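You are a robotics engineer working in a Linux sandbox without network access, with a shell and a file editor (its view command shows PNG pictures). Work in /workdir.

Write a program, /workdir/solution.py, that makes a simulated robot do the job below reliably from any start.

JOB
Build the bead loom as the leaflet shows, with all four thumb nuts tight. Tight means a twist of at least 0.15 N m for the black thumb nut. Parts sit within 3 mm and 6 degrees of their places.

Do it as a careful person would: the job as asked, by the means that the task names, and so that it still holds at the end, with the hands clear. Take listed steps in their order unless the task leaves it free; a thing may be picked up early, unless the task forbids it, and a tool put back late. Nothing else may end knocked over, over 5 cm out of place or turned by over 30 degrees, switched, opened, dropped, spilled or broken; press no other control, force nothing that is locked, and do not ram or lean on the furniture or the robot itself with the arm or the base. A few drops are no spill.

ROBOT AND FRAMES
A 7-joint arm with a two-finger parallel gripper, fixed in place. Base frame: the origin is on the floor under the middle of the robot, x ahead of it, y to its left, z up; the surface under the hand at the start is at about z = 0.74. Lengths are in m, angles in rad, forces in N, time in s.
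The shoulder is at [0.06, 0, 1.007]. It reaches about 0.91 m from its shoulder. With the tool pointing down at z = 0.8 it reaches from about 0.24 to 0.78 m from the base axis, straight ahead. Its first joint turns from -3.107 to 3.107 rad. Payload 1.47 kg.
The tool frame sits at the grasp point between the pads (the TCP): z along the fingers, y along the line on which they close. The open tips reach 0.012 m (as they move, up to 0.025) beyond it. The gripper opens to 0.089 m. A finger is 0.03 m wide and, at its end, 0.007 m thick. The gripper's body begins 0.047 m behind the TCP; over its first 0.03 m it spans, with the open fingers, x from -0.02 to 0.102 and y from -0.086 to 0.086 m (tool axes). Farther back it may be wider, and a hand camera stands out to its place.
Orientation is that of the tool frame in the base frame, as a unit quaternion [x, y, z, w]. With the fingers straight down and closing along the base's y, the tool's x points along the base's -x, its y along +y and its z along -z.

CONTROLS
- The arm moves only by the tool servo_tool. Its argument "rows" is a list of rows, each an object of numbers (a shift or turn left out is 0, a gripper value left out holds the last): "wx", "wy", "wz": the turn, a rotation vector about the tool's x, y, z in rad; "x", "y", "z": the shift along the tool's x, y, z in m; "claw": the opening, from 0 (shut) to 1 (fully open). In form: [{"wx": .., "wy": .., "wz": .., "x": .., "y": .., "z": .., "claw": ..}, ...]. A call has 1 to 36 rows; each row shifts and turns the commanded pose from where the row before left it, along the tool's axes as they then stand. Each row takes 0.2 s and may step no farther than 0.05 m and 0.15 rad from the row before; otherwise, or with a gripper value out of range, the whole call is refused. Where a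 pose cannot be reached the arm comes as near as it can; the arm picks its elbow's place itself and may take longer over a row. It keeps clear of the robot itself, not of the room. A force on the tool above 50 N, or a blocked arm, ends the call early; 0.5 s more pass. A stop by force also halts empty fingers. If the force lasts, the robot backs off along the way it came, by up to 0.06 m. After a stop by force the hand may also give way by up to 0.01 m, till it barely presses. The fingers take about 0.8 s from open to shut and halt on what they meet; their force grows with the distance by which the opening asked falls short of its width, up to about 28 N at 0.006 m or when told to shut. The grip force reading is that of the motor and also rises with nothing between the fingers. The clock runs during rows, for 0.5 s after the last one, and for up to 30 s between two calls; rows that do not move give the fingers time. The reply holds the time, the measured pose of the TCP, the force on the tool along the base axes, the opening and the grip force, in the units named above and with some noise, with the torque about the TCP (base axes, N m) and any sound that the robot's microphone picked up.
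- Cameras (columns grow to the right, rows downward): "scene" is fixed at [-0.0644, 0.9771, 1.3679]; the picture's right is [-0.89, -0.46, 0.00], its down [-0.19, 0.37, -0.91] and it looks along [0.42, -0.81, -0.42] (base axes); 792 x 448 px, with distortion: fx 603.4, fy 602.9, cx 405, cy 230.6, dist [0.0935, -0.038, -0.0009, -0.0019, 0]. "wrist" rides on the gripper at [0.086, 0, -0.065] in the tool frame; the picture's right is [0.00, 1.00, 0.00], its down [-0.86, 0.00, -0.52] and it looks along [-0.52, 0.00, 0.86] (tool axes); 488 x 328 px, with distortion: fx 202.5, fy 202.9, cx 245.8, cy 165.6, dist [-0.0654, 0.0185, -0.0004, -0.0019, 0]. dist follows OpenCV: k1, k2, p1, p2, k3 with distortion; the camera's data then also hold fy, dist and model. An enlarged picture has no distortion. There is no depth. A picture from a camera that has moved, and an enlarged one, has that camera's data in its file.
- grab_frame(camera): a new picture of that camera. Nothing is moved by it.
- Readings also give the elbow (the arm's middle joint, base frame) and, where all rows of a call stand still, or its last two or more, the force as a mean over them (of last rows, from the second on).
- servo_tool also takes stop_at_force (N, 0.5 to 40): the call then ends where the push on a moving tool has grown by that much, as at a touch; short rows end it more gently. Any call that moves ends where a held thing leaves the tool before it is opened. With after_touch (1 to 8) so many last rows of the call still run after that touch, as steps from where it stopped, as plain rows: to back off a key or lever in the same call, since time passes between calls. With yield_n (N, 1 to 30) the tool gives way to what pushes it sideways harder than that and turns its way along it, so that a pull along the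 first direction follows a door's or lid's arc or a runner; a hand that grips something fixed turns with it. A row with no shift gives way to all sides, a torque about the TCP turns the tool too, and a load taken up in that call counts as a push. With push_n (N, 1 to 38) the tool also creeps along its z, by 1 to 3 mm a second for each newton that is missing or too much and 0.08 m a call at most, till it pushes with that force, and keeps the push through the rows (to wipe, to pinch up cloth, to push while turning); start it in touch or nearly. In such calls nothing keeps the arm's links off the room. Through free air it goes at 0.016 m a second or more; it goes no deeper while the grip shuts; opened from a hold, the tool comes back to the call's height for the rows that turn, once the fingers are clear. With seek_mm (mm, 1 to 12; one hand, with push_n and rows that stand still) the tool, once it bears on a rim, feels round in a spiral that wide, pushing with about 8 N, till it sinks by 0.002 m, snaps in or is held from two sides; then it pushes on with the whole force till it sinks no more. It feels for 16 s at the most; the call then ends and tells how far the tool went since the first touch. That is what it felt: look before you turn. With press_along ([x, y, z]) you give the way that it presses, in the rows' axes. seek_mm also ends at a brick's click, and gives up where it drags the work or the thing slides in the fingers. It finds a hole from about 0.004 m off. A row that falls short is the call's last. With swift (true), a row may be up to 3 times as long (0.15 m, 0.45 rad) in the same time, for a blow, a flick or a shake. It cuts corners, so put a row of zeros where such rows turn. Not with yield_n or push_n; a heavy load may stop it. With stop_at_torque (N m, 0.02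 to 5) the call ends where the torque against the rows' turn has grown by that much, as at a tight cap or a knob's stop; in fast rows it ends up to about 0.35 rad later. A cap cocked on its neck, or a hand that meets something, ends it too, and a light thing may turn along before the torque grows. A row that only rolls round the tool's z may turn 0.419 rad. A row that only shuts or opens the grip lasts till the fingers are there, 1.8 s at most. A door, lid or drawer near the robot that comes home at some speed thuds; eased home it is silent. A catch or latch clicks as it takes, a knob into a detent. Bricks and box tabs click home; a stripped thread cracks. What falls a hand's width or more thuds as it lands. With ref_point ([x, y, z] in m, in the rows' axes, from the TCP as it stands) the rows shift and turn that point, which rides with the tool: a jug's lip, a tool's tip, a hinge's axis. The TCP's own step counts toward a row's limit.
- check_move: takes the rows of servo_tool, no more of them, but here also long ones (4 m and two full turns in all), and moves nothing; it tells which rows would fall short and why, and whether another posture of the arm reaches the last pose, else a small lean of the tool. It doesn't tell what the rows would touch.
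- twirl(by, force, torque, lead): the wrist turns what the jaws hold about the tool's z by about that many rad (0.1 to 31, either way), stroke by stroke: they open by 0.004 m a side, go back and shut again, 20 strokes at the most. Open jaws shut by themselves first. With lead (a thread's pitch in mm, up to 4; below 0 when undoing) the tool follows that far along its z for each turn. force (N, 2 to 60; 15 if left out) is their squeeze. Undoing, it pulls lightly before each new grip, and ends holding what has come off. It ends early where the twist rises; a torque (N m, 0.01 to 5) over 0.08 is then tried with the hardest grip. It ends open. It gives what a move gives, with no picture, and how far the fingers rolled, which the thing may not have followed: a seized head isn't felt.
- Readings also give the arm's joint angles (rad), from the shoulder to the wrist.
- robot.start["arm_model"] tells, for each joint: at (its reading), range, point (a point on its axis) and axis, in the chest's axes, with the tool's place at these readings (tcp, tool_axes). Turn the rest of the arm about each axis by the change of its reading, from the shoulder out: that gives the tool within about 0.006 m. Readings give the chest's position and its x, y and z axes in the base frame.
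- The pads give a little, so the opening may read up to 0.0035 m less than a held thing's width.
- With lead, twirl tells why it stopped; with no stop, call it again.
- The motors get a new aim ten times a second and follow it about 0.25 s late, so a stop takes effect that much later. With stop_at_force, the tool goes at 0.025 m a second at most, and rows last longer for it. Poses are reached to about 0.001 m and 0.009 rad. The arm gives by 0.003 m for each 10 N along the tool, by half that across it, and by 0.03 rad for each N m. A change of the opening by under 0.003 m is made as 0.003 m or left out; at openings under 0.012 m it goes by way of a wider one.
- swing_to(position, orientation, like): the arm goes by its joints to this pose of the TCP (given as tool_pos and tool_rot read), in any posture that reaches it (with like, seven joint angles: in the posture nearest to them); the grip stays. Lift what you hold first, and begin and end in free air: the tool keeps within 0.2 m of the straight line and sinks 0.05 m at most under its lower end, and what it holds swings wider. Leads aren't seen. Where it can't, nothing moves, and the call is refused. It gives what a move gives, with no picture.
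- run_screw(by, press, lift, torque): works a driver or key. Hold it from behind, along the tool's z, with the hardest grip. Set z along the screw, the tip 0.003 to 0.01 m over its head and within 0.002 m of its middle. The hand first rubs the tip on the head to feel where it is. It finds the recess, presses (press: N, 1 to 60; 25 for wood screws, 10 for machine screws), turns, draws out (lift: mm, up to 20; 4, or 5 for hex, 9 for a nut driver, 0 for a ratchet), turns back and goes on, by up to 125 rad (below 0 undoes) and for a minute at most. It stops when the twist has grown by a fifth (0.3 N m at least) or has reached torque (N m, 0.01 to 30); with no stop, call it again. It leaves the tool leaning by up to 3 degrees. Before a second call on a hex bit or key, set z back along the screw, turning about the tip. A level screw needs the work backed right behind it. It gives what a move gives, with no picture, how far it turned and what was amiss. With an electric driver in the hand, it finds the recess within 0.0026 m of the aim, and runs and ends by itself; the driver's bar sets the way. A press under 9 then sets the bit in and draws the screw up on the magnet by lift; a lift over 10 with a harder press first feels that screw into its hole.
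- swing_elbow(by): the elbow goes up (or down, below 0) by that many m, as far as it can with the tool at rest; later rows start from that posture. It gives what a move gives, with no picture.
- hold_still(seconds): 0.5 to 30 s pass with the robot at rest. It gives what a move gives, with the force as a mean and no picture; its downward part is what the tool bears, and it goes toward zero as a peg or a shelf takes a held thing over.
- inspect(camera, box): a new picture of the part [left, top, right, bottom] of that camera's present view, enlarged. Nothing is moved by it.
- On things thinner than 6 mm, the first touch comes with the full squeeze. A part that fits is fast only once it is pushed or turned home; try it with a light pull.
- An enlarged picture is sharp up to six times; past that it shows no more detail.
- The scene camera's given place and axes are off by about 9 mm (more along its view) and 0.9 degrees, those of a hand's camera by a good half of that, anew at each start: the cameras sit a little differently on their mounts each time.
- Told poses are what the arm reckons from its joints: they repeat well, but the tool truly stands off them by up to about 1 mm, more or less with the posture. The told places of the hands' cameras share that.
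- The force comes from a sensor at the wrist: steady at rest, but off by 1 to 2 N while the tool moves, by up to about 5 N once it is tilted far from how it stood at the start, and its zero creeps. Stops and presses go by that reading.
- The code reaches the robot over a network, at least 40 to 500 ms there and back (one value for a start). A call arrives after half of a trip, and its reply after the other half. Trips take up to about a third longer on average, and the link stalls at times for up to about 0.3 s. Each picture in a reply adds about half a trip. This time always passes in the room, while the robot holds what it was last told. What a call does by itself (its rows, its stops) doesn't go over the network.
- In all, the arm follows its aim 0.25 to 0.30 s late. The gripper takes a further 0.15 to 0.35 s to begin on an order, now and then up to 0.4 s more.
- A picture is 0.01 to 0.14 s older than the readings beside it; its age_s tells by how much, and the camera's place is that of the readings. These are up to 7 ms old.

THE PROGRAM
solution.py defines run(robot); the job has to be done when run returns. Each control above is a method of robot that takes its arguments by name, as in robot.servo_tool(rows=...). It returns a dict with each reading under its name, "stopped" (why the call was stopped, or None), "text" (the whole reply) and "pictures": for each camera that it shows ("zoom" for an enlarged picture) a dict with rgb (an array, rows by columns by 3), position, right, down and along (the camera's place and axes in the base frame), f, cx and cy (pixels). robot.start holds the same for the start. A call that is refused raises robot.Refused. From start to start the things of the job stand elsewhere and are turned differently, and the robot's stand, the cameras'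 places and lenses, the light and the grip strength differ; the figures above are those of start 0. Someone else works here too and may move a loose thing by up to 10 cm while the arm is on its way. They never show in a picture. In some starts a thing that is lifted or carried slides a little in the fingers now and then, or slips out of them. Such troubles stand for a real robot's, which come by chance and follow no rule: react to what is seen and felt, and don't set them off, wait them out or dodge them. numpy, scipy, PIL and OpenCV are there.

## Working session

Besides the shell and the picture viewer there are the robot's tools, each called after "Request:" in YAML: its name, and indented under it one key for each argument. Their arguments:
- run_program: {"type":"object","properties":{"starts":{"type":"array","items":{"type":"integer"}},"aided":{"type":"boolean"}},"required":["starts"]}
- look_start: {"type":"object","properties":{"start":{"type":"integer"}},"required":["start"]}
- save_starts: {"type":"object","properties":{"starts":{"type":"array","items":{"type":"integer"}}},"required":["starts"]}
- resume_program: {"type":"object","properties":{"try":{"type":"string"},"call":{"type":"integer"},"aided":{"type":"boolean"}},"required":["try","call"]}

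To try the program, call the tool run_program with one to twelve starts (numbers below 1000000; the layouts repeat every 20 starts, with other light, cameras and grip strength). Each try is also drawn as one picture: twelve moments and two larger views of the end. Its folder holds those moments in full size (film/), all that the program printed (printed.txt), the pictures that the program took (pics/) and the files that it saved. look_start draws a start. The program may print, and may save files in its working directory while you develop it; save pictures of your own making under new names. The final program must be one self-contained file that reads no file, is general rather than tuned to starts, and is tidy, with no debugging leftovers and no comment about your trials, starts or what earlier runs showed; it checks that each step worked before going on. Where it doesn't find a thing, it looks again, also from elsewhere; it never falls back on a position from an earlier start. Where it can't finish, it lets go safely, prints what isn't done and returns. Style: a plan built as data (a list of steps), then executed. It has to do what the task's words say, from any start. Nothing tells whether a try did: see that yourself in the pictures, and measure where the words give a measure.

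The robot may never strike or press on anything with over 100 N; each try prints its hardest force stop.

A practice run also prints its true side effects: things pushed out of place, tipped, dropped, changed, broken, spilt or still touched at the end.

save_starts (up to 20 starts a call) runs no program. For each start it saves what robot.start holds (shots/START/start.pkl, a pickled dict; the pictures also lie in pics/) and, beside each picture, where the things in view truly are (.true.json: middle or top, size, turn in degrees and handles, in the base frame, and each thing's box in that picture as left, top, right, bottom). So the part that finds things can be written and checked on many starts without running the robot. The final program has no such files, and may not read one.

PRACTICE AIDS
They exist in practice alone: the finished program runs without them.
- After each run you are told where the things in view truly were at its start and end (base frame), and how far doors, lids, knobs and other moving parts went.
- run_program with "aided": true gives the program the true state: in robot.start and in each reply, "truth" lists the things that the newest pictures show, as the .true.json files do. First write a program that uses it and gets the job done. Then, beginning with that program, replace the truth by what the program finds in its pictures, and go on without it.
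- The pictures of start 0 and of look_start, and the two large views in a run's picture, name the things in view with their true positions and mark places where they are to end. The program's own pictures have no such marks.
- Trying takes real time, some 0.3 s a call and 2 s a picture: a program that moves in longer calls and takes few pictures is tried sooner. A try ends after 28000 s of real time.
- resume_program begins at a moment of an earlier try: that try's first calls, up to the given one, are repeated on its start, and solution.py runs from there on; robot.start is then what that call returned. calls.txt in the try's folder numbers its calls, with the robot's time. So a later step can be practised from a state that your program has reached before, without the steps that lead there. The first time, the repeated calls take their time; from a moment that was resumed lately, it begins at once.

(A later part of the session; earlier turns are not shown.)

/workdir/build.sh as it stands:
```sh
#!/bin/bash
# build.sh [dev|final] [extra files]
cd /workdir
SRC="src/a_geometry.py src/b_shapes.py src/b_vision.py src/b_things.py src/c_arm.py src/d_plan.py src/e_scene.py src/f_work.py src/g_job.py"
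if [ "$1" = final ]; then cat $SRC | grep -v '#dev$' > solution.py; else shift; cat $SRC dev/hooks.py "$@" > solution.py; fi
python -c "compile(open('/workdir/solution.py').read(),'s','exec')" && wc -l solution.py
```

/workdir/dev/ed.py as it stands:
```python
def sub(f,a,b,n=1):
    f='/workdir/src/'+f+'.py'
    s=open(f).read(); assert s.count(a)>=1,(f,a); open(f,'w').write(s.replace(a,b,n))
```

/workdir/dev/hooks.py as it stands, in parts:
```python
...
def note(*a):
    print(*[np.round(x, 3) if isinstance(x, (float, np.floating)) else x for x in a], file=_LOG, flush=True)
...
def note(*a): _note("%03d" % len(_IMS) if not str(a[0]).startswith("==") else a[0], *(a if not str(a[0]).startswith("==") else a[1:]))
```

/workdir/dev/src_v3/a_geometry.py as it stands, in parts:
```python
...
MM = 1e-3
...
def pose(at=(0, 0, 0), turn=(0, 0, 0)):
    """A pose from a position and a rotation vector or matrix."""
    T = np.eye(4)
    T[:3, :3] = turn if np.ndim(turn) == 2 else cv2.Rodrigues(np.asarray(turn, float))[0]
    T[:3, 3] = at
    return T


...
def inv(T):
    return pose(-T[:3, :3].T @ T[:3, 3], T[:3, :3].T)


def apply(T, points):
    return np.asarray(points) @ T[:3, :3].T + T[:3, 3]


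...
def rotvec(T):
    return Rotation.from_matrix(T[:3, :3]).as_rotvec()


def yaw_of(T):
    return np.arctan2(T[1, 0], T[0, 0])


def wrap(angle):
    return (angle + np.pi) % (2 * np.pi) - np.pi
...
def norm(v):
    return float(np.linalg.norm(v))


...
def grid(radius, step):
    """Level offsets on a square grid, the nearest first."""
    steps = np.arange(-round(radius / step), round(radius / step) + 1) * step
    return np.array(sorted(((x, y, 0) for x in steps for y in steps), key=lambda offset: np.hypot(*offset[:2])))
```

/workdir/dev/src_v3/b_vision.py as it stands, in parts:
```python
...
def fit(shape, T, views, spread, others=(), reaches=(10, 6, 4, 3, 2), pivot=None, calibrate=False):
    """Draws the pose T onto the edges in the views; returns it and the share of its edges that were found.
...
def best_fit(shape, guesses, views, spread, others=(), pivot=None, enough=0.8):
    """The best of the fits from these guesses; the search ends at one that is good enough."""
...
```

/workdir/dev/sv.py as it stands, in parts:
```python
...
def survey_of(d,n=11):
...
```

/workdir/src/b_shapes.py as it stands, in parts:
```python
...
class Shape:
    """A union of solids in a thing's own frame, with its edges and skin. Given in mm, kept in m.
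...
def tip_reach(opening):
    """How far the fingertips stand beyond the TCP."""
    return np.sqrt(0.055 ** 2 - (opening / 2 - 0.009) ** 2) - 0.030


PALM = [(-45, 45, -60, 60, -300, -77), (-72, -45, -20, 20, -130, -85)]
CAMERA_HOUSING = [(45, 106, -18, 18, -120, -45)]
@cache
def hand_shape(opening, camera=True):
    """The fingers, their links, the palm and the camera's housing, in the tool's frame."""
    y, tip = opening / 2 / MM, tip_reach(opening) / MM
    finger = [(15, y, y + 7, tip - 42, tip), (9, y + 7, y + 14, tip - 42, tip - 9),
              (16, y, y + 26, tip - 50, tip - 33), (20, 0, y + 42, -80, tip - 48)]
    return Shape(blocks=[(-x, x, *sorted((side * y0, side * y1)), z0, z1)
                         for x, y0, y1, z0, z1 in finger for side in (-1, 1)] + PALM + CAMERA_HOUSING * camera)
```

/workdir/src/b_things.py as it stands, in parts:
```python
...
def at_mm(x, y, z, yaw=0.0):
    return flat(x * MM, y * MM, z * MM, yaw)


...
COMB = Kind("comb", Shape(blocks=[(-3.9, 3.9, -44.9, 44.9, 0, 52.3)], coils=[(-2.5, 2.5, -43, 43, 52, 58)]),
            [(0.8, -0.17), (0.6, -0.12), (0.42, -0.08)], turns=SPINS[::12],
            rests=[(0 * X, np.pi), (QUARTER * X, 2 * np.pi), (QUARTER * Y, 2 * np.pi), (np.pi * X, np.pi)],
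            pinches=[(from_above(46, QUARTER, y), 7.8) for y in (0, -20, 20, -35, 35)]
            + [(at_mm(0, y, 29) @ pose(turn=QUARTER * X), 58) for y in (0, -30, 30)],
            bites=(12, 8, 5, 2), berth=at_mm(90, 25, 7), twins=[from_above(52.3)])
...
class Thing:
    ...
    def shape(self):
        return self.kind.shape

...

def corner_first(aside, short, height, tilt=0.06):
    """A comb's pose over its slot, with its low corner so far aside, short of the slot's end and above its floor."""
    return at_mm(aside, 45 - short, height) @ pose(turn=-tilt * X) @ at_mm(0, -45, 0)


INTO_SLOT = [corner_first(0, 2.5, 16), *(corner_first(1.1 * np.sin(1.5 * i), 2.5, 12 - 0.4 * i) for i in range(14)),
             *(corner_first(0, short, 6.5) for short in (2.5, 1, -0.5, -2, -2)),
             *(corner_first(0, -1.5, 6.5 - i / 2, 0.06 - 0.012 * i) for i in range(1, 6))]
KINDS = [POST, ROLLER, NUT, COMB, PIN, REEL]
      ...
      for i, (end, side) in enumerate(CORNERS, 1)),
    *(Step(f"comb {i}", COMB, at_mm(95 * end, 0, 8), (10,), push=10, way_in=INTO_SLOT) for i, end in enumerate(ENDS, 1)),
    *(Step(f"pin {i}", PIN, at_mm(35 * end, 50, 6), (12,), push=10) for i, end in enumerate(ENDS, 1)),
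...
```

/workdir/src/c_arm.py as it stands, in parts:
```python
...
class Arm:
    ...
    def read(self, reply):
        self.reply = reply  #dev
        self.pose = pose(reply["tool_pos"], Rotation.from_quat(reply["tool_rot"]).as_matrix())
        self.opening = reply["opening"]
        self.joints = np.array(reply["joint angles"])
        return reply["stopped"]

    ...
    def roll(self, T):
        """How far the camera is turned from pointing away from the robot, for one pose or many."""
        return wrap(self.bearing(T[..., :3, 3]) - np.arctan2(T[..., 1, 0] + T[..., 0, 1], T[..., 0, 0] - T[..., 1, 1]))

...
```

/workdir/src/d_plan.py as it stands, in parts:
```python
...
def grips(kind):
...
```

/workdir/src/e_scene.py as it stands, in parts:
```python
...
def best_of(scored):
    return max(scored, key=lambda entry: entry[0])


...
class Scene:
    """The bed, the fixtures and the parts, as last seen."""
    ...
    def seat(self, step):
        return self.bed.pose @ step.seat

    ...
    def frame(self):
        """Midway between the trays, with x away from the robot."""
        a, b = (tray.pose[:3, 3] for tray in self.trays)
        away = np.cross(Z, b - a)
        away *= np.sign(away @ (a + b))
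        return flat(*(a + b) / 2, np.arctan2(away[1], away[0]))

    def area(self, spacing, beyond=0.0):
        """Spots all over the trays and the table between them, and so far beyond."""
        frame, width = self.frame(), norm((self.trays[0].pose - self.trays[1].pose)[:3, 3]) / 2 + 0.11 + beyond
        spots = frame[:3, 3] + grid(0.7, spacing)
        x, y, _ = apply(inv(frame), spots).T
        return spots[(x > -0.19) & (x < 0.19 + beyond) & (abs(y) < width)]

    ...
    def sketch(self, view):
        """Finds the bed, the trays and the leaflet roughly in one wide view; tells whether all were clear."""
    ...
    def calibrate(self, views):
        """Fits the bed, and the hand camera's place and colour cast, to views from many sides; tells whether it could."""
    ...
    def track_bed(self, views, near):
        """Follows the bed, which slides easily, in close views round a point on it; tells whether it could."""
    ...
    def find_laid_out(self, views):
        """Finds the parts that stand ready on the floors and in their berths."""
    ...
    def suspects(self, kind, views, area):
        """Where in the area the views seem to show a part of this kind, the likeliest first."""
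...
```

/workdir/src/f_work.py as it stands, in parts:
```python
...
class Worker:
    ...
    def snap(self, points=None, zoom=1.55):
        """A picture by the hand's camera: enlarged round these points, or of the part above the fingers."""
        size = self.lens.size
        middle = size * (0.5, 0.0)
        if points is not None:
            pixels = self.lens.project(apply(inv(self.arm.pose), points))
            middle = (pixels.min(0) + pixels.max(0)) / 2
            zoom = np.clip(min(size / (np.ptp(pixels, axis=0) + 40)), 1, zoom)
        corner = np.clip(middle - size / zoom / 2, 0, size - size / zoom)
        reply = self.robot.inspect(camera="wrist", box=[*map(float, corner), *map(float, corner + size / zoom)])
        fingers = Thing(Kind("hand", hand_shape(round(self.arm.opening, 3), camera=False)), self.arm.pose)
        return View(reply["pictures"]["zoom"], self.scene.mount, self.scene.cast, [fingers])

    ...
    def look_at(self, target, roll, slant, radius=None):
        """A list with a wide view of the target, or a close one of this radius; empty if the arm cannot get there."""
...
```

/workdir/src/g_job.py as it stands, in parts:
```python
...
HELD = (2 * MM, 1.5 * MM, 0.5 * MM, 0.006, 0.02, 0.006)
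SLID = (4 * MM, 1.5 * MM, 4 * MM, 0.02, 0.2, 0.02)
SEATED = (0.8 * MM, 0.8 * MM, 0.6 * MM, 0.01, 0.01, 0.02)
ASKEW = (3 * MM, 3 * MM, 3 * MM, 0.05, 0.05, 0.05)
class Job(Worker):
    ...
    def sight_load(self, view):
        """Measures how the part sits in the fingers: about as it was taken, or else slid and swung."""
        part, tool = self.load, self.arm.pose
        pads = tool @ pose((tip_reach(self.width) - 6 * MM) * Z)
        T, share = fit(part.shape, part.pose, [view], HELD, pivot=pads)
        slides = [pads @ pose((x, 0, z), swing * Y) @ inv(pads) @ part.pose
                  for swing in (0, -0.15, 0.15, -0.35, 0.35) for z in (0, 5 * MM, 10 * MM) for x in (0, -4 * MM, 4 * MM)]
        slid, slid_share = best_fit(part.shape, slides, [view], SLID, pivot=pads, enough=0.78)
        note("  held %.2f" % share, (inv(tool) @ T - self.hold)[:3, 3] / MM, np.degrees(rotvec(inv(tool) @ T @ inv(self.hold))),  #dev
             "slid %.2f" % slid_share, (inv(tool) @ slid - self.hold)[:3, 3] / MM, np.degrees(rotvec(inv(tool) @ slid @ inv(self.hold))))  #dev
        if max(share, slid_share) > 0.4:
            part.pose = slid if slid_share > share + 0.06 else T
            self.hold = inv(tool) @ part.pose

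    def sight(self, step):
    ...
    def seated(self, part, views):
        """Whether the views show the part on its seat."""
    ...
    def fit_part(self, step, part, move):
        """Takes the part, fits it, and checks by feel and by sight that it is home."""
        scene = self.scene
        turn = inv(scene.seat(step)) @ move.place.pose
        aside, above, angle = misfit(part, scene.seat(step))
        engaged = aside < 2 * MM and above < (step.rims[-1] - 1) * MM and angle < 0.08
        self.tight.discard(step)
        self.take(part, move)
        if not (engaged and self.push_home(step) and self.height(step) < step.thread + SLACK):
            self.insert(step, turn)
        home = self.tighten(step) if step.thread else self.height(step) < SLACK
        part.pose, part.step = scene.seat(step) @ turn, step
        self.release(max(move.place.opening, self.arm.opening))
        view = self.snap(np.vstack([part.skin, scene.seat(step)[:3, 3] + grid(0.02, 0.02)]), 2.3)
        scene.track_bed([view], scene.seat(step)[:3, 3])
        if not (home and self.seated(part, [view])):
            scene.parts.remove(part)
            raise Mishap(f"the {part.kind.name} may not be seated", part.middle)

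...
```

View /workdir/pics/c.png

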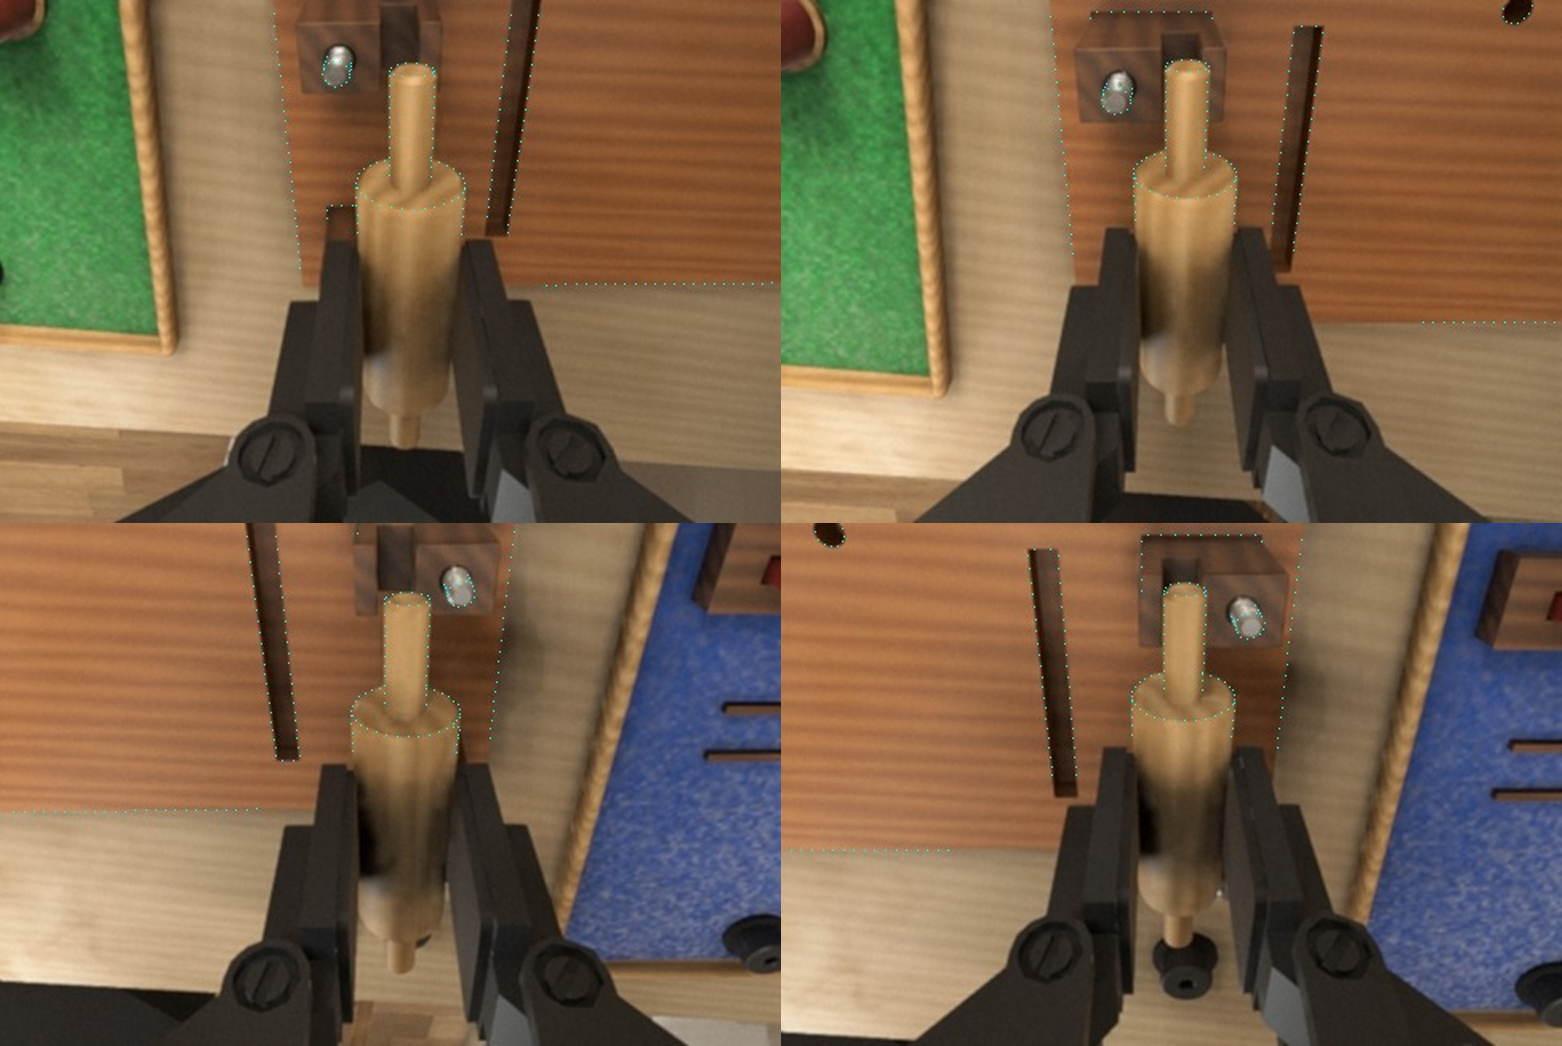

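```bash
cd /workdir; cp -r src dev/src_v4; cat > /tmp/e1.py <<'E'
exec(open('dev/ed.py').read())
sub('b_shapes','''@cache
def hand_shape(opening, camera=True):
    """The fingers, their links, the palm and the camera's housing, in the tool's frame."""
    y, tip = opening / 2 / MM, tip_reach(opening) / MM
    finger = [(15, y, y + 7, tip - 42, tip), (9, y + 7, y + 14, tip - 42, tip - 9),
              (16, y, y + 26, tip - 50, tip - 33), (20, 0, y + 42, -80, tip - 48)]
    return Shape(blocks=[(-x, x, *sorted((side * y0, side * y1)), z0, z1)
                         for x, y0, y1, z0, z1 in finger for side in (-1, 1)] + PALM + CAMERA_HOUSING * camera)
''','''@cache
def hand_shape(opening, whole=True):
    """The fingers and their links in the tool's frame; if whole, with the palm and the camera's housing."""
    y, tip = opening / 2 / MM, tip_reach(opening) / MM
    finger = [(15, y, y + 7, tip - 42, tip), (9, y + 7, y + 14, tip - 42, tip - 9),
              (16, y, y + 26, tip - 50, tip - 33), (20, 0 if whole else y, y + 42, -80, tip - 48)]
    return Shape(blocks=[(-x, x, *sorted((side * y0, side * y1)), z0, z1)
                         for x, y0, y1, z0, z1 in finger for side in (-1, 1)] + (PALM + CAMERA_HOUSING) * whole)
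''')
sub('f_work','camera=False','whole=False')
sub('g_job','''        T, share = fit(part.shape, part.pose, [view], HELD, pivot=pads)
        slides = [pads @ pose((x, 0, z), swing * Y) @ inv(pads) @ part.pose
                  for swing in (0, -0.15, 0.15, -0.35, 0.35) for z in (0, 5 * MM, 10 * MM) for x in (0, -4 * MM, 4 * MM)]
        slid, slid_share = best_fit(part.shape, slides, [view], SLID, pivot=pads, enough=0.78)
        note("  held %.2f" % share, (inv(tool) @ T - self.hold)[:3, 3] / MM, np.degrees(rotvec(inv(tool) @ T @ inv(self.hold))),  #dev
             "slid %.2f" % slid_share, (inv(tool) @ slid - self.hold)[:3, 3] / MM, np.degrees(rotvec(inv(tool) @ slid @ inv(self.hold))))  #dev
        if max(share, slid_share) > 0.4:
            part.pose = slid if slid_share > share + 0.06 else T
            self.hold = inv(tool) @ part.pose
''','''        T, share = fit(part.shape, part.pose, [view], HELD, pivot=pads)
        found = [(share, T)]
        for slide in SLIDES if share < 0.85 else ():
            T, share = fit(part.shape, pads @ slide @ inv(pads) @ part.pose, [view], SLID, pivot=pads)
            found.append((share - 0.05 - 15 * norm(apply(T, part.shape.middle) - part.middle), T))
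        share, T = best_of(found)
        note("  held %.2f best %.2f" % (found[0][0], share), apply(inv(tool) @ T - self.hold, part.shape.middle) / MM, np.degrees(rotvec(inv(tool) @ T @ inv(self.hold))))  #dev
        if share > 0.35:
            part.pose, self.hold = T, inv(tool) @ T
''')
sub('g_job','''SEATED = (''','''SLIDES = [pose((x * MM, 0, z * MM), swing * Y) for x in (0, -4, 4) for z in (0, 5, 10) for swing in (0, -0.15, 0.15, -0.35, 0.35)]
SEATED = (''')
sub('g_job','''        view = self.snap(np.vstack([part.skin, scene.seat(step)[:3, 3] + grid(0.02, 0.02)]), 2.3)
        scene.track_bed([view], scene.seat(step)[:3, 3])
        if not (home and self.seated(part, [view])):
''','''        roll = self.arm.roll(self.arm.pose)
        views = [self.snap(np.vstack([part.skin, scene.seat(step)[:3, 3] + grid(0.02, 0.02)]), 2.3),
                 *self.look_at(part.middle, roll - np.copysign(1.4, roll), 0.6, part.shape.radius + 0.02)]
        scene.track_bed(views, scene.seat(step)[:3, 3])
        if not (home and self.seated(part, views)):
''')
sub('b_things','''def corner_first(aside, short, height, tilt=0.06):''','''def corner_first(aside, short, height, tilt=0.075):''')
sub('b_things','''INTO_SLOT = [corner_first(0, 2.5, 16), *(corner_first(1.1 * np.sin(1.5 * i), 2.5, 12 - 0.4 * i) for i in range(14)),
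             *(corner_first(0, short, 6.5) for short in (2.5, 1, -0.5, -2, -2)),
             *(corner_first(0, -1.5, 6.5 - i / 2, 0.06 - 0.012 * i) for i in range(1, 6))]''',
'''INTO_SLOT = [corner_first(0, 4, 16), *(corner_first(1.1 * np.sin(1.5 * i), 4, 12 - 0.45 * i) for i in range(14)),
             *(corner_first(0, short, 6) for short in (4, 2.5, 1, -0.5, -2, -3.5, -3.5)),
             *(corner_first(0, -3.5, 6 - 0.4 * i, 0.075 - 0.015 * i) for i in range(1, 6))]''')
sub('b_things','''at_mm(95 * end, 0, 8), (10,), push=10''','''at_mm(95 * end, 0, 8), (10, 6), push=10''')
sub('a_geometry','''def yaw_of(T):
    return np.arctan2(T[1, 0], T[0, 0])


''','')
E
python /tmp/e1.py; grep -n "camera=False\|yaw_of" src/* dev/*.py | head; ./build.sh dev dev/x_slips.py
```

```text
dev/m4.py:20:    print({k:round(v,2) for k,v in d.items()},T[:3,3]*1e3,round(np.degrees(yaw_of(T)),1),round(s,2),round(best,2))
dev/m6.py:8:        print(apply(inv(T),t.middle),yaw_of(inv(T)@t.pose),h.pose[2,3])
dev/s1.py:11:    print('leaflet',apply(inv(s.frame()),s.leaflet.pose[:3,3]),yaw_of(inv(s.frame())@s.leaflet.pose))
dev/v3.py:22:    F=flat(*lf[1][:3,3],yaw_of(lf[1]))
dev/v3.py:24:    print(k,'trays %.2f %.2f bed %.2f (%.2f) leaf %.2f'%(g[0],b[0],bed[0],second,lf[0]),[round(min(norm(T[:2,3]-c[:2]) for c in cs),2) for T in(g[1],b[1])],(bed[1][:2,3]-tr[0]['centre'][:2]),np.degrees(wrap(2*(yaw_of(bed[1])-np.radians(tr[0]['yaw'])))/2).round(0),np.round([apply(inv(F),x[1][:3,3])[:2] for x in(g,bed,b)],2).ravel(),round(wrap(yaw_of(F)-np.arctan2(F[1,3],F[0,3])),2),round(time.time()-t0))
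dev/v5.py:34:            tr=[(norm((Tt-T)[:2,3]),wrap(yaw_of(Tt)-yaw_of(T))) for nn,Tt in P if nn.split()[-1]==name]
1982 solution.py
```

Request:
run_program:
  starts: [78,79,80,81,82,83,84,85,86,87,88,89]

```text
start 78: the program ran to its end; ended at 1675 s after 614 calls; force stops 0; side effects: none; picture: runs/017_start78/film.png
truly, at the start (base frame, m): loom bed middle [0.455, 0.43, 0.773], turned -41.0 degrees; loom post middle [0.108, 0.631, 0.767], turned 18.0 degrees; loom post middle [0.172, 0.568, 0.767], turned 135.0 degrees; warp roller middle [0.173, 0.654, 0.755], turned -135.0 degrees; red warp comb middle [0.232, 0.692, 0.776], turned 45.0 degrees; reel pin middle [0.292, 0.631, 0.774], turned -45.0 degrees; red thread reel middle [0.23, 0.592, 0.76], turned 143.0 degrees; loom post middle [0.516, 0.207, 0.763], turned -151.0 degrees; loom post middle [0.571, 0.066, 0.767], turned -95.0 degrees; warp roller middle [0.635, 0.194, 0.755], turned -140.0 degrees; red warp comb middle [0.697, 0.226, 0.776], turned 40.0 degrees; reel pin middle [0.751, 0.161, 0.774], turned -50.0 degrees; white thread reel middle [0.698, 0.116, 0.76], turned -50.0 degrees; black thumb nut middle [0.081, 0.576, 0.753], turned -45.0 degrees; black thumb nut middle [0.152, 0.511, 0.753], turned 22.0 degrees; black thumb nut middle [0.537, 0.125, 0.753], turned -50.0 degrees
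truly, at the end (base frame, m): loom bed middle [0.454, 0.431, 0.773], turned -41.0 degrees; loom post middle [0.374, 0.553, 0.774], turned 139.0 degrees; loom post middle [0.322, 0.493, 0.774], turned 139.0 degrees; warp roller middle [0.354, 0.52, 0.785], turned 139.0 degrees; red warp comb middle [0.535, 0.372, 0.778], turned -41.0 degrees; reel pin middle [0.513, 0.445, 0.773], turned -70.0 degrees; red thread reel middle [0.461, 0.491, 0.773], turned 73.0 degrees; loom post middle [0.535, 0.308, 0.774], turned -41.0 degrees; loom post middle [0.587, 0.368, 0.774], turned -41.0 degrees; warp roller middle [0.556, 0.343, 0.785], turned -41.0 degrees; red warp comb middle [0.382, 0.494, 0.777], turned 139.0 degrees; reel pin middle [0.751, 0.161, 0.774], turned -50.0 degrees; white thread reel middle [0.513, 0.446, 0.773], turned -48.0 degrees; black thumb nut middle [0.082, 0.577, 0.753], turned -45.0 degrees; black thumb nut middle [0.316, 0.498, 0.805], turned -35.0 degrees; black thumb nut middle [0.537, 0.125, 0.753], turned -50.0 degrees
UNFINISHED comb 2: the arm fell short
UNFINISHED pin 1: the place is out of reach
Not done: thumb nut 2, thumb nut 3, thumb nut 4, comb 2, pin 1

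start 79: the program did not end by itself; ended at 58 s after 28 calls; force stops 0; side effects: none; picture: runs/017_start79/film.png
truly, at the start (base frame, m): loom bed middle [0.46, 0.221, 0.773], turned 173.0 degrees; loom post middle [0.196, 0.482, 0.767], turned -48.0 degrees; loom post middle [0.252, 0.445, 0.767], turned -153.0 degrees; warp roller middle [0.248, 0.515, 0.755], turned -138.0 degrees; red warp comb middle [0.31, 0.55, 0.776], turned 42.0 degrees; reel pin middle [0.366, 0.486, 0.774], turned -48.0 degrees; red thread reel middle [0.298, 0.405, 0.76], turned 53.0 degrees; loom post middle [0.63, 0.023, 0.767], turned -52.0 degrees; loom post middle [0.56, -0.007, 0.767], turned -50.0 degrees; warp roller middle [0.685, 0.053, 0.755], turned -142.0 degrees; red warp comb middle [0.748, 0.083, 0.776], turned 38.0 degrees; reel pin middle [0.8, 0.016, 0.774], turned -52.0 degrees; white thread reel middle [0.745, -0.027, 0.76], turned -52.0 degrees; black thumb nut middle [0.153, 0.443, 0.753], turned -48.0 degrees; black thumb nut middle [0.221, 0.373, 0.753], turned 123.0 degrees; black thumb nut middle [0.695, -0.086, 0.753], turned 62.0 degrees
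truly, at the end (base frame, m): loom bed middle [0.46, 0.221, 0.773], turned 173.0 degrees; loom post middle [0.196, 0.482, 0.767], turned -48.0 degrees; loom post middle [0.252, 0.445, 0.767], turned -153.0 degrees; warp roller middle [0.248, 0.515, 0.755], turned -138.0 degrees; red warp comb middle [0.31, 0.55, 0.776], turned 42.0 degrees; reel pin middle [0.366, 0.486, 0.774], turned -48.0 degrees; red thread reel middle [0.298, 0.405, 0.76], turned 53.0 degrees; loom post middle [0.63, 0.023, 0.767], turned -52.0 degrees; loom post middle [0.56, -0.007, 0.767], turned -50.0 degrees; warp roller middle [0.685, 0.053, 0.755], turned -142.0 degrees; red warp comb middle [0.748, 0.083, 0.776], turned 38.0 degrees; reel pin middle [0.8, 0.016, 0.774], turned -52.0 degrees; white thread reel middle [0.745, -0.027, 0.76], turned -52.0 degrees; black thumb nut middle [0.153, 0.443, 0.753], turned -48.0 degrees; black thumb nut middle [0.221, 0.373, 0.753], turned 123.0 degrees; black thumb nut middle [0.695, -0.086, 0.753], turned 62.0 degrees

start 80: the program ran to its end; ended at 1869 s after 669 calls; force stops 0; side effects: none; picture: runs/017_start80/film.png
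truly, at the start (base frame, m): loom bed middle [0.526, -0.124, 0.773], turned -94.0 degrees; loom post middle [0.423, 0.25, 0.767], turned -90.0 degrees; loom post middle [0.366, 0.028, 0.762], turned -35.0 degrees; warp roller middle [0.484, 0.24, 0.755], turned -180.0 degrees; red warp comb middle [0.553, 0.225, 0.776], turned 0.0 degrees; reel pin middle [0.553, 0.14, 0.774], turned -90.0 degrees; red thread reel middle [0.426, 0.136, 0.76], turned -162.0 degrees; loom post middle [0.401, -0.415, 0.767], turned 170.0 degrees; loom post middle [0.415, -0.504, 0.767], turned -178.0 degrees; warp roller middle [0.484, -0.4, 0.755], turned 180.0 degrees; red warp comb middle [0.553, -0.415, 0.776], turned 0.0 degrees; reel pin middle [0.553, -0.5, 0.774], turned -90.0 degrees; white thread reel middle [0.358, -0.263, 0.755], turned -91.0 degrees; black thumb nut middle [0.38, 0.281, 0.753], turned -104.0 degrees; black thumb nut middle [0.366, 0.168, 0.753], turned 136.0 degrees; black thumb nut middle [0.357, -0.466, 0.753], turned -163.0 degrees
truly, at the end (base frame, m): loom bed middle [0.525, -0.126, 0.773], turned -93.0 degrees; loom post middle [0.573, 0.013, 0.774], turned 87.0 degrees; loom post middle [0.493, 0.017, 0.774], turned 87.0 degrees; warp roller middle [0.517, -0.26, 0.785], turned 87.0 degrees; red warp comb middle [0.502, 0.16, 0.756], turned -180.0 degrees; reel pin middle [0.577, -0.094, 0.773], turned -108.0 degrees; red thread reel middle [0.578, -0.094, 0.773], turned 180.0 degrees; loom post middle [0.478, -0.265, 0.774], turned -93.0 degrees; loom post middle [0.558, -0.269, 0.774], turned -93.0 degrees; warp roller middle [0.534, 0.008, 0.785], turned -93.0 degrees; red warp comb middle [0.531, -0.031, 0.777], turned 87.0 degrees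; reel pin middle [0.573, -0.163, 0.773], turned -54.0 degrees; white thread reel middle [0.574, -0.163, 0.773], turned -40.0 degrees; black thumb nut middle [0.38, 0.281, 0.753], turned -104.0 degrees; black thumb nut middle [0.574, 0.02, 0.805], turned 108.0 degrees; black thumb nut middle [0.357, -0.466, 0.753], turned -164.0 degrees
UNFINISHED comb 2: too many tries
Not done: thumb nut 1, thumb nut 3, thumb nut 4, comb 2

start 81: the simulator could not run this start; take another

start 82: the simulator could not run this start; take another

start 83: the program ran to its end; ended at 2785 s after 1183 calls; force stops 0; side effects: none; picture: runs/017_start83/film.png
truly, at the start (base frame, m): loom bed middle [0.467, 0.462, 0.773], turned -42.0 degrees; loom post middle [0.158, 0.653, 0.767], turned -45.0 degrees; loom post middle [0.207, 0.603, 0.767], turned 135.0 degrees; warp roller middle [0.208, 0.689, 0.755], turned -135.0 degrees; red warp comb middle [0.267, 0.727, 0.776], turned 45.0 degrees; reel pin middle [0.327, 0.667, 0.774], turned -45.0 degrees; red thread reel middle [0.233, 0.547, 0.76], turned 11.0 degrees; loom post middle [0.6, 0.181, 0.767], turned 133.0 degrees; loom post middle [0.702, 0.128, 0.767], turned -150.0 degrees; warp roller middle [0.654, 0.231, 0.755], turned -123.0 degrees; red warp comb middle [0.704, 0.28, 0.776], turned 57.0 degrees; reel pin middle [0.775, 0.234, 0.774], turned -33.0 degrees; white thread reel middle [0.737, 0.175, 0.76], turned -33.0 degrees; black thumb nut middle [0.117, 0.612, 0.753], turned -45.0 degrees; black thumb nut middle [0.166, 0.562, 0.753], turned -45.0 degrees; black thumb nut middle [0.512, 0.204, 0.748], turned -73.0 degrees
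truly, at the end (base frame, m): loom bed middle [0.468, 0.463, 0.773], turned -43.0 degrees; loom post middle [0.392, 0.589, 0.774], turned 137.0 degrees; loom post middle [0.338, 0.53, 0.774], turned 137.0 degrees; warp roller middle [0.37, 0.555, 0.785], turned 137.0 degrees; red warp comb middle [0.399, 0.528, 0.777], turned -43.0 degrees; reel pin middle [0.477, 0.523, 0.773], turned -73.0 degrees; red thread reel middle [0.477, 0.523, 0.773], turned -21.0 degrees; loom post middle [0.544, 0.338, 0.774], turned -43.0 degrees; loom post middle [0.599, 0.397, 0.774], turned -43.0 degrees; warp roller middle [0.567, 0.373, 0.785], turned 137.0 degrees; red warp comb middle [0.691, 0.382, 0.752], turned -123.0 degrees; reel pin middle [0.741, 0.291, 0.749], turned -145.0 degrees; white thread reel middle [0.527, 0.476, 0.773], turned -66.0 degrees; black thumb nut middle [0.117, 0.612, 0.753], turned -45.0 degrees; black thumb nut middle [0.166, 0.562, 0.753], turned -45.0 degrees; black thumb nut middle [0.549, 0.333, 0.805], turned -103.0 degrees
UNFINISHED comb 2: too many tries
UNFINISHED pin 2: too many tries
Not done: thumb nut 1, thumb nut 2, thumb nut 4, comb 2, pin 2

start 84: the simulator could not run this start; take another

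start 85: the simulator could not run this start; take another

start 86: the simulator could not run this start; take another

start 87: the simulator could not run this start; take another

start 88: the simulator could not run this start; take another

start 89: the program ran to its end; ended at 2243 s after 770 calls; force stops 0; side effects: none; picture: runs/017_start89/film.png
truly, at the start (base frame, m): loom bed middle [0.452, 0.39, 0.773], turned -45.0 degrees; loom post middle [0.172, 0.639, 0.767], turned -139.0 degrees; loom post middle [0.243, 0.568, 0.767], turned 135.0 degrees; warp roller middle [0.244, 0.654, 0.755], turned -135.0 degrees; red warp comb middle [0.303, 0.692, 0.776], turned 45.0 degrees; reel pin middle [0.363, 0.631, 0.774], turned -45.0 degrees; red thread reel middle [0.299, 0.576, 0.76], turned 148.0 degrees; loom post middle [0.574, 0.202, 0.762], turned 167.0 degrees; loom post middle [0.692, 0.018, 0.767], turned 163.0 degrees; warp roller middle [0.704, 0.176, 0.755], turned -136.0 degrees; red warp comb middle [0.764, 0.212, 0.776], turned 44.0 degrees; reel pin middle [0.823, 0.151, 0.774], turned -46.0 degrees; white thread reel middle [0.744, 0.058, 0.76], turned -78.0 degrees; black thumb nut middle [0.152, 0.576, 0.753], turned -45.0 degrees; black thumb nut middle [0.237, 0.486, 0.753], turned 128.0 degrees; black thumb nut middle [0.491, 0.194, 0.748], turned 5.0 degrees
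truly, at the end (base frame, m): loom bed middle [0.45, 0.39, 0.773], turned -46.0 degrees; loom post middle [0.381, 0.519, 0.774], turned 134.0 degrees; loom post middle [0.324, 0.464, 0.774], turned 134.0 degrees; warp roller middle [0.358, 0.487, 0.785], turned 134.0 degrees; red warp comb middle [0.639, 0.179, 0.755], turned -46.0 degrees; reel pin middle [0.462, 0.449, 0.773], turned 91.0 degrees; red thread reel middle [0.462, 0.449, 0.773], turned -177.0 degrees; loom post middle [0.518, 0.26, 0.774], turned -46.0 degrees; loom post middle [0.577, 0.315, 0.774], turned -46.0 degrees; warp roller middle [0.544, 0.293, 0.785], turned -47.0 degrees; red warp comb middle [0.385, 0.459, 0.777], turned 134.0 degrees; reel pin middle [0.51, 0.399, 0.773], turned -78.0 degrees; white thread reel middle [0.511, 0.399, 0.773], turned 10.0 degrees; black thumb nut middle [0.152, 0.577, 0.753], turned -45.0 degrees; black thumb nut middle [0.237, 0.483, 0.753], turned 126.0 degrees; black thumb nut middle [0.236, 0.605, 0.753], turned -151.0 degrees
UNFINISHED comb 2: the comb is not in the fingers
Not done: thumb nut 1, thumb nut 2, thumb nut 3, comb 2
```

```bash
cd /workdir; ls runs | grep ^017; cat runs/017_start79/printed.txt | tail; tail -5 runs/017_start79/log.txt; tail -3 runs/017_start79/calls.txt | cut -c1-200; for s in 81 82 84; do ls runs/017_start$s 2>/dev/null | head -5; done; free -m; nproc; df -h /workdir /tmp | cat; du -sh runs; dmesg 2>/dev/null | tail -3
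```

```text
017_start78
017_start79
017_start80
017_start81
017_start82
017_start83
017_start84
017_start85
017_start86
017_start87
017_start88
017_start89
000 sketch [0.44 0.54 0.51 0.76]
000 calibrated 0.877
000 tray 0.695 0.018 0.458
000 tray 0.752 0.025 0.759
26 55.3 s inspect
27 57.3 s servo_tool
28 57.6 s inspect
log.txt
pics
printed.txt
solution.py
log.txt
pics
printed.txt
solution.py
log.txt
pics
printed.txt
solution.py
               total        used        free      shared  buff/cache   available
Mem:            3984         345        3586          13         283        3639
Swap:              0           0           0
2
Filesystem      Size  Used Avail Use% Mounted on
/dev/vda        252G  3.6G   78G   5% /
/dev/vda        252G  3.6G   78G   5% /
2.1G	runs
```

```bash
cd /workdir; python dev/sum.py 017 78 80 83 89
```

```text
#### 017_start78 UNFINISHED comb 2: the arm fell short | UNFINISHED pin 1: the place is out of reach | Not done: nut2, nut3, nut4, comb 2, pin 1
   post 1 63.1: DROP, #012 post is not in fingers, s0.53, 
   thumb nut 1 398.1: DROP, #049 nut is not in fingers, s0.48, regrip, 
   comb 1 635.9: DROP, #061 comb is not in fingers, s0.62, 2>1, gone pin, s0.49, s0.24, 1>1, s0.52, 
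   comb 2 907.4: 1>seat, DROP, #090 comb is not in fingers, s0.72, tug, s0.73, tug, s0.74, tug, s0.62, 2>2, s0.84, 2>1, s0.49, 1>1, s0.54, 1>seat, seek8.3,   STOP the arm fell short [0.51 0.36 0.82] [ 0.7   1.27  0.03  0.44 -0.11  2.01 -0.15], #138 arm fell short, UNFINISHED,   STOP the arm fell short [0.51 0.35 0.85] [ 0.7   1.26  0.01  0.4  -0.1   2.06 -0.16], 
   pin 1 1393.4: 0>1,   STOP the arm fell short [0.51 0.35 0.86] [ 0.73  1.19 -0.08  0.48 -0.02  2.04 -0.18], #138 arm fell short,   STOP the arm fell short [0.51 0.35 0.88] [ 0.72  1.19 -0.08  0.43 -0.02  2.09 -0.19], #138 arm fell short, #138 place is out of reach None 1403.0, #138 place is out of reach None 1403.0, #138 place is out of reach None 1403.0, #138 place is out of reach None 1403.0, #138 place is out of reach None 1403.0, #138 place is out of reach None 1403.0, UNFINISHED, 
   pin 2 1403.0: 0>1, #138 comb is not in fingers, s0.31, 
   red reel 1482.4: DROP, #150 reel is not in fingers, s0.57, 
   white reel 1569.8: DROP, #162 reel is not in fingers, s0.72, 
   review 1652.2: END 1674.6,
#### 017_start80 UNFINISHED comb 2: too many tries | Not done: nut1, nut3, nut4, comb 2
   post 1 64.1: DROP, #012 post is not in fingers, s0.49, seek0.3, 
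   post 2 214.3: DROP, #024 post is not in fingers, s0.37, 1>0, s0.60, 
   post 3 387.9: seek-1.3, 
   roller 1 477.3: DROP, #053 roller is not in fingers, s0.48, 
   roller 2 583.3: tug, s0.48, tug, s0.51, tug, s0.51, tug, s0.52, 
   thumb nut 2 787.0: DROP, #094 nut is not in fingers, s0.44, 
   comb 1 1024.5: DROP, #106 comb is not in fingers, s0.52, 
   comb 2 1137.0: tug, s0.56, tug, s0.54, tug, s0.56, tug, s0.55, tug, s0.56, tug, s0.56, tug, s0.56, tug, s0.53, UNFINISHED, 
   pin 2 1597.3: 2>2, s0.65, seek-2.9, 
   white reel 1766.0: DROP, #188 reel is not in fingers, s0.47, 
   review 1849.7: END 1868.7,
#### 017_start83 UNFINISHED comb 2: too many tries | UNFINISHED pin 2: too many tries | Not done: nut1, nut2, nut4, comb 2, pin 2
   post 1 61.2: s0.13, s0.09, s0.13, s0.09, s0.16, s0.13, 
   post 4 467.6: DROP, #078 post is not in fingers, s0.46, 
   roller 2 608.3: DROP, #095 roller is not in fingers, s0.60, 
   thumb nut 3 702.4: DROP, #107 nut is not in fingers, s0.66, 
   comb 1 938.9: DROP, #119 comb is not in fingers, gone pin, s0.41, s0.05, s0.13, s0.12, s0.09, gone pin, s0.10, s0.11, s0.12, s0.11, s0.07, s0.12, 
   comb 2 1336.1: DROP, #194 comb is not in fingers, s0.58, 2>2, #201 hand met something on its way to comb, tug, s0.62, tug, s0.56, tug, s0.54, tug, s0.53, tug, s0.61, tug, s0.48, UNFINISHED, 
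   pin 2 1844.9: tug, s0.13, s0.13, s0.14, s0.14, s0.11, s0.13, s0.13, s0.15, s0.13, tug, s0.14, s0.10, s0.14, s0.10, s0.21, DROP, #338 pin is not in fingers, s0.33, tug, s0.32, tug, s0.31, tug, s0.38, tug, s0.39, tug, s0.37, UNFINISHED, 
   white reel 2522.2: DROP, #380 reel is not in fingers, s0.0, s0.54, 1>1, s0.55, 1>0, s0.61, 
   review 2756.5: END 2784.7,
#### 017_start89 UNFINISHED comb 2: the comb is not in the fingers | Not done: nut1, nut2, nut3, comb 2
   post 1 67.2: DROP, #012 post is not in fingers, s0.45, 1>0, s0.50, seek-0.2, 
   post 3 364.0: DROP, #036 post is not in fingers, s0.61, 1>1, s0.44, 1>0, s0.56, seek-0.7, 
   thumb nut 4 762.5: DROP, #077 nut is not in fingers, s0.67, 2>1, s0.52, 1>0, s0.69, seek4.4, 
   comb 1 1195.1: DROP, #103 comb is not in fingers, gone nut, s0.04, s0.19, s0.53, 
   comb 2 1335.4: tug, gone reel, s0.51, s0.66, tug, s0.54, tug, s0.57, tug, s0.66, tug, s0.74, 2>1, #154 hand met something on its way to comb, 2>1, #158 hand met something on its way to comb, 2>2, DROP, #162 comb is not in fingers, UNFINISHED, 
   pin 1 1753.9: gone nut, s0.62, s0.59, DROP, #180 pin is not in fingers, s0.42, 1>seat, 
   pin 2 1954.4: DROP, #192 pin is not in fingers, s0.13, s0.39, 
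   review 2212.2: END 2242.0,
```

```bash
cd /workdir; cat dev/d9.py; cat dev/sv.py dev/dr.py | head -70; python -c "import numpy; print(numpy.__version__)"
```

```text
exec(open('/workdir/dev/sv.py').read())
from multiprocessing import Pool
import re,io,contextlib
def one(d):
    o,V=survey_of(d);sc=Scene();buf=io.StringIO();t0=time.time()
    with contextlib.redirect_stdout(buf):
        ok=sc.sketch(o);ok2=sc.calibrate(V);t1=time.time();sc.find_laid_out(V)
    old=[]
    for l in open(d+'/log.txt'):
        if l.startswith('==') or l.startswith('  move') or 'seen' in l: break
        m=re.match(r'\s*adopt (.*?) ([\d.]+) \[(.*?)\]',l)
        if m: old.append((m[1],np.array(m[3].split(),float)*MM))
    miss=[(k,p) for k,p in old if not any(q.kind.name==k and norm(q.middle-p)<.003 for q in sc.parts)]
    L=buf.getvalue().split('\n');mins={}
    for l in L:
        m=re.match(r'\s*adopt (.*?) ([\d.]+) ',l)
        if m: mins[m[1][:4]]=min(mins.get(m[1][:4],9),round(float(m[2]),2))
    print(d[-2:],ok,ok2,len(V),len(sc.parts),len(old),[l for l in L if l.startswith('sketch')][0][7:],[l[5:10] for l in L if l.startswith('tray')],*[mins.get(k.name[:4]) for k in KINDS],'MISS' if miss else '',[(k,np.round(min([norm(q.middle-p)/MM for q in sc.parts if q.kind.name==k]+[999]),1)) for k,p in miss] or '','%.0f+%.0fs'%(t1-t0,time.time()-t1),flush=True)
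    pickle.dump(dict(cast=sc.cast,mount=sc.mount,bed=sc.bed.pose,leaflet=sc.leaflet.pose,trays=[t.pose for t in sc.trays],parts=[(p.kind.name,p.pose,None) for p in sc.parts]),open(d+'/state.pkl','wb'))
D=[d for a in sys.argv[1:] for d in sorted(glob.glob('/workdir/runs/'+a))]
with Pool(2) as p: p.map(one,D,1)
import os
os.environ.setdefault('SRC','a_geometry b_shapes b_vision b_things c_arm d_plan e_scene')
exec(open('/workdir/dev/lib.py').read())
import json
def note(*a): print(*[np.round(x,3) if isinstance(x,(float,np.floating)) else x for x in a])
def loadpic(f):
    j=json.load(open(f[:-4]+'.json'));j['rgb']=cv2.imread(f)[...,::-1].copy();return j
def survey_of(d,n=11):
    F=sorted(glob.glob(d+'/pics/*_zoom.png'));P=[loadpic(f) for f in F[:n+1]]
    w=loadpic(d+'/pics/000_wrist.png')
    lens=pose((.086,0,-.065),np.array([[0,1,0],[-.857,0,-.515],[-.515,0,.857]]).T)
    V=[]
    for p in P[1:]:
        if abs(p['f']-P[1]['f'])>1 or abs(p['cy']-P[1]['cy'])>1: break
        v=View(p);v.screens=[Thing(Kind('hand',hand_shape(.089,False)),v.told@inv(lens))];V.append(v)
    return View(P[0]),V
def ortho(v,T,xs,ys,z):
    P=np.stack(np.meshgrid(xs,ys),-1);P=np.dstack([P,np.full(P.shape[:2],z)])*MM
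    return cv2.remap(v.rgb,v.project(apply(T,P)).astype(np.float32),None,cv2.INTER_CUBIC)
import os
os.environ.setdefault('SRC','a_geometry b_shapes b_vision b_things c_arm d_plan e_scene')
exec(open('/workdir/dev/lib.py').read())
def note(*a): pass
DROPS=sorted(glob.glob('/workdir/runs/015_*/drop*.pkl'))
KN={k.name:k for k in KINDS}
def mkview(d):
    R=d['told'][:3,:3]
    v=View(dict(right=R[:,0],down=R[:,1],along=R[:,2],position=d['told'][:3,3],f=d['f'],cx=d['middle'][0],cy=d['middle'][1],rgb=d['rgb']))
    v.camera=d['camera'];v.screens=[Thing(Kind('hand',hand_shape(o,False)),T) for T,o in d['screens']]
    return v
def mkscene(s):
    sc=Scene();sc.mount=s['mount'];sc.cast=s.get('cast',0.);sc.bed=Thing(BED,s['bed']);sc.leaflet=Thing(LEAFLET,s['leaflet'])
    sc.trays=[Thing(k,T) for k,T in zip(TRAYS,s['trays'])]
    SN={st.name:st for st in PLAN}
    sc.parts=[Thing(KN[k],T,SN.get(st)) for k,T,st in s['parts']]
    return sc
def load(f):
    d=pickle.load(open(f,'rb'));d['views']=[mkview(v) for v in d['views']];d['close']=[mkview(v) for v in d['close']];d['scene']=mkscene(d['state']);d['id']=f.split('start')[1][:2]+'.'+f[-6:-4]
    return d
2.3.5
```

```bash
cd /workdir; cat > dev/mem.py <<'E'
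exec(open('/workdir/dev/sv.py').read())
import resource
def rss(t): print(t,resource.getrusage(resource.RUSAGE_SELF).ru_maxrss//1024,'MB',round(time.time()-t0,1))
def note(*a): pass
t0=time.time();rss('start')
o,V=survey_of('/workdir/runs/017_start78');sc=Scene();rss('load')
sc.sketch(o);rss('sketch');del o
sc.calibrate(V);rss('cal');sc.find_laid_out(V);rss('find');print(len(sc.parts),np.round([p.middle for p in sc.parts],4).sum(0))
sc.parts=[p for p in sc.parts if p.kind is not COMB]
S=sc.suspects(COMB,V,sc.area(.008,.1));rss('suspects');print([round(s,3) for s,_ in S[:4]])
[grips(k) for k in KINDS];rss('grips')
E
export OMP_NUM_THREADS=1 OPENBLAS_NUM_THREADS=1; python dev/mem.py
```

```text
start 84 MB 0.0
load 123 MB 0.1
sketch 233 MB 8.8
cal 481 MB 15.6
find 738 MB 31.4
16 [ 6.28   6.161 12.192]
suspects 738 MB 38.7
[np.float64(0.63), np.float64(0.59), np.float64(0.421), np.float64(0.41)]
grips 738 MB 42.2
```

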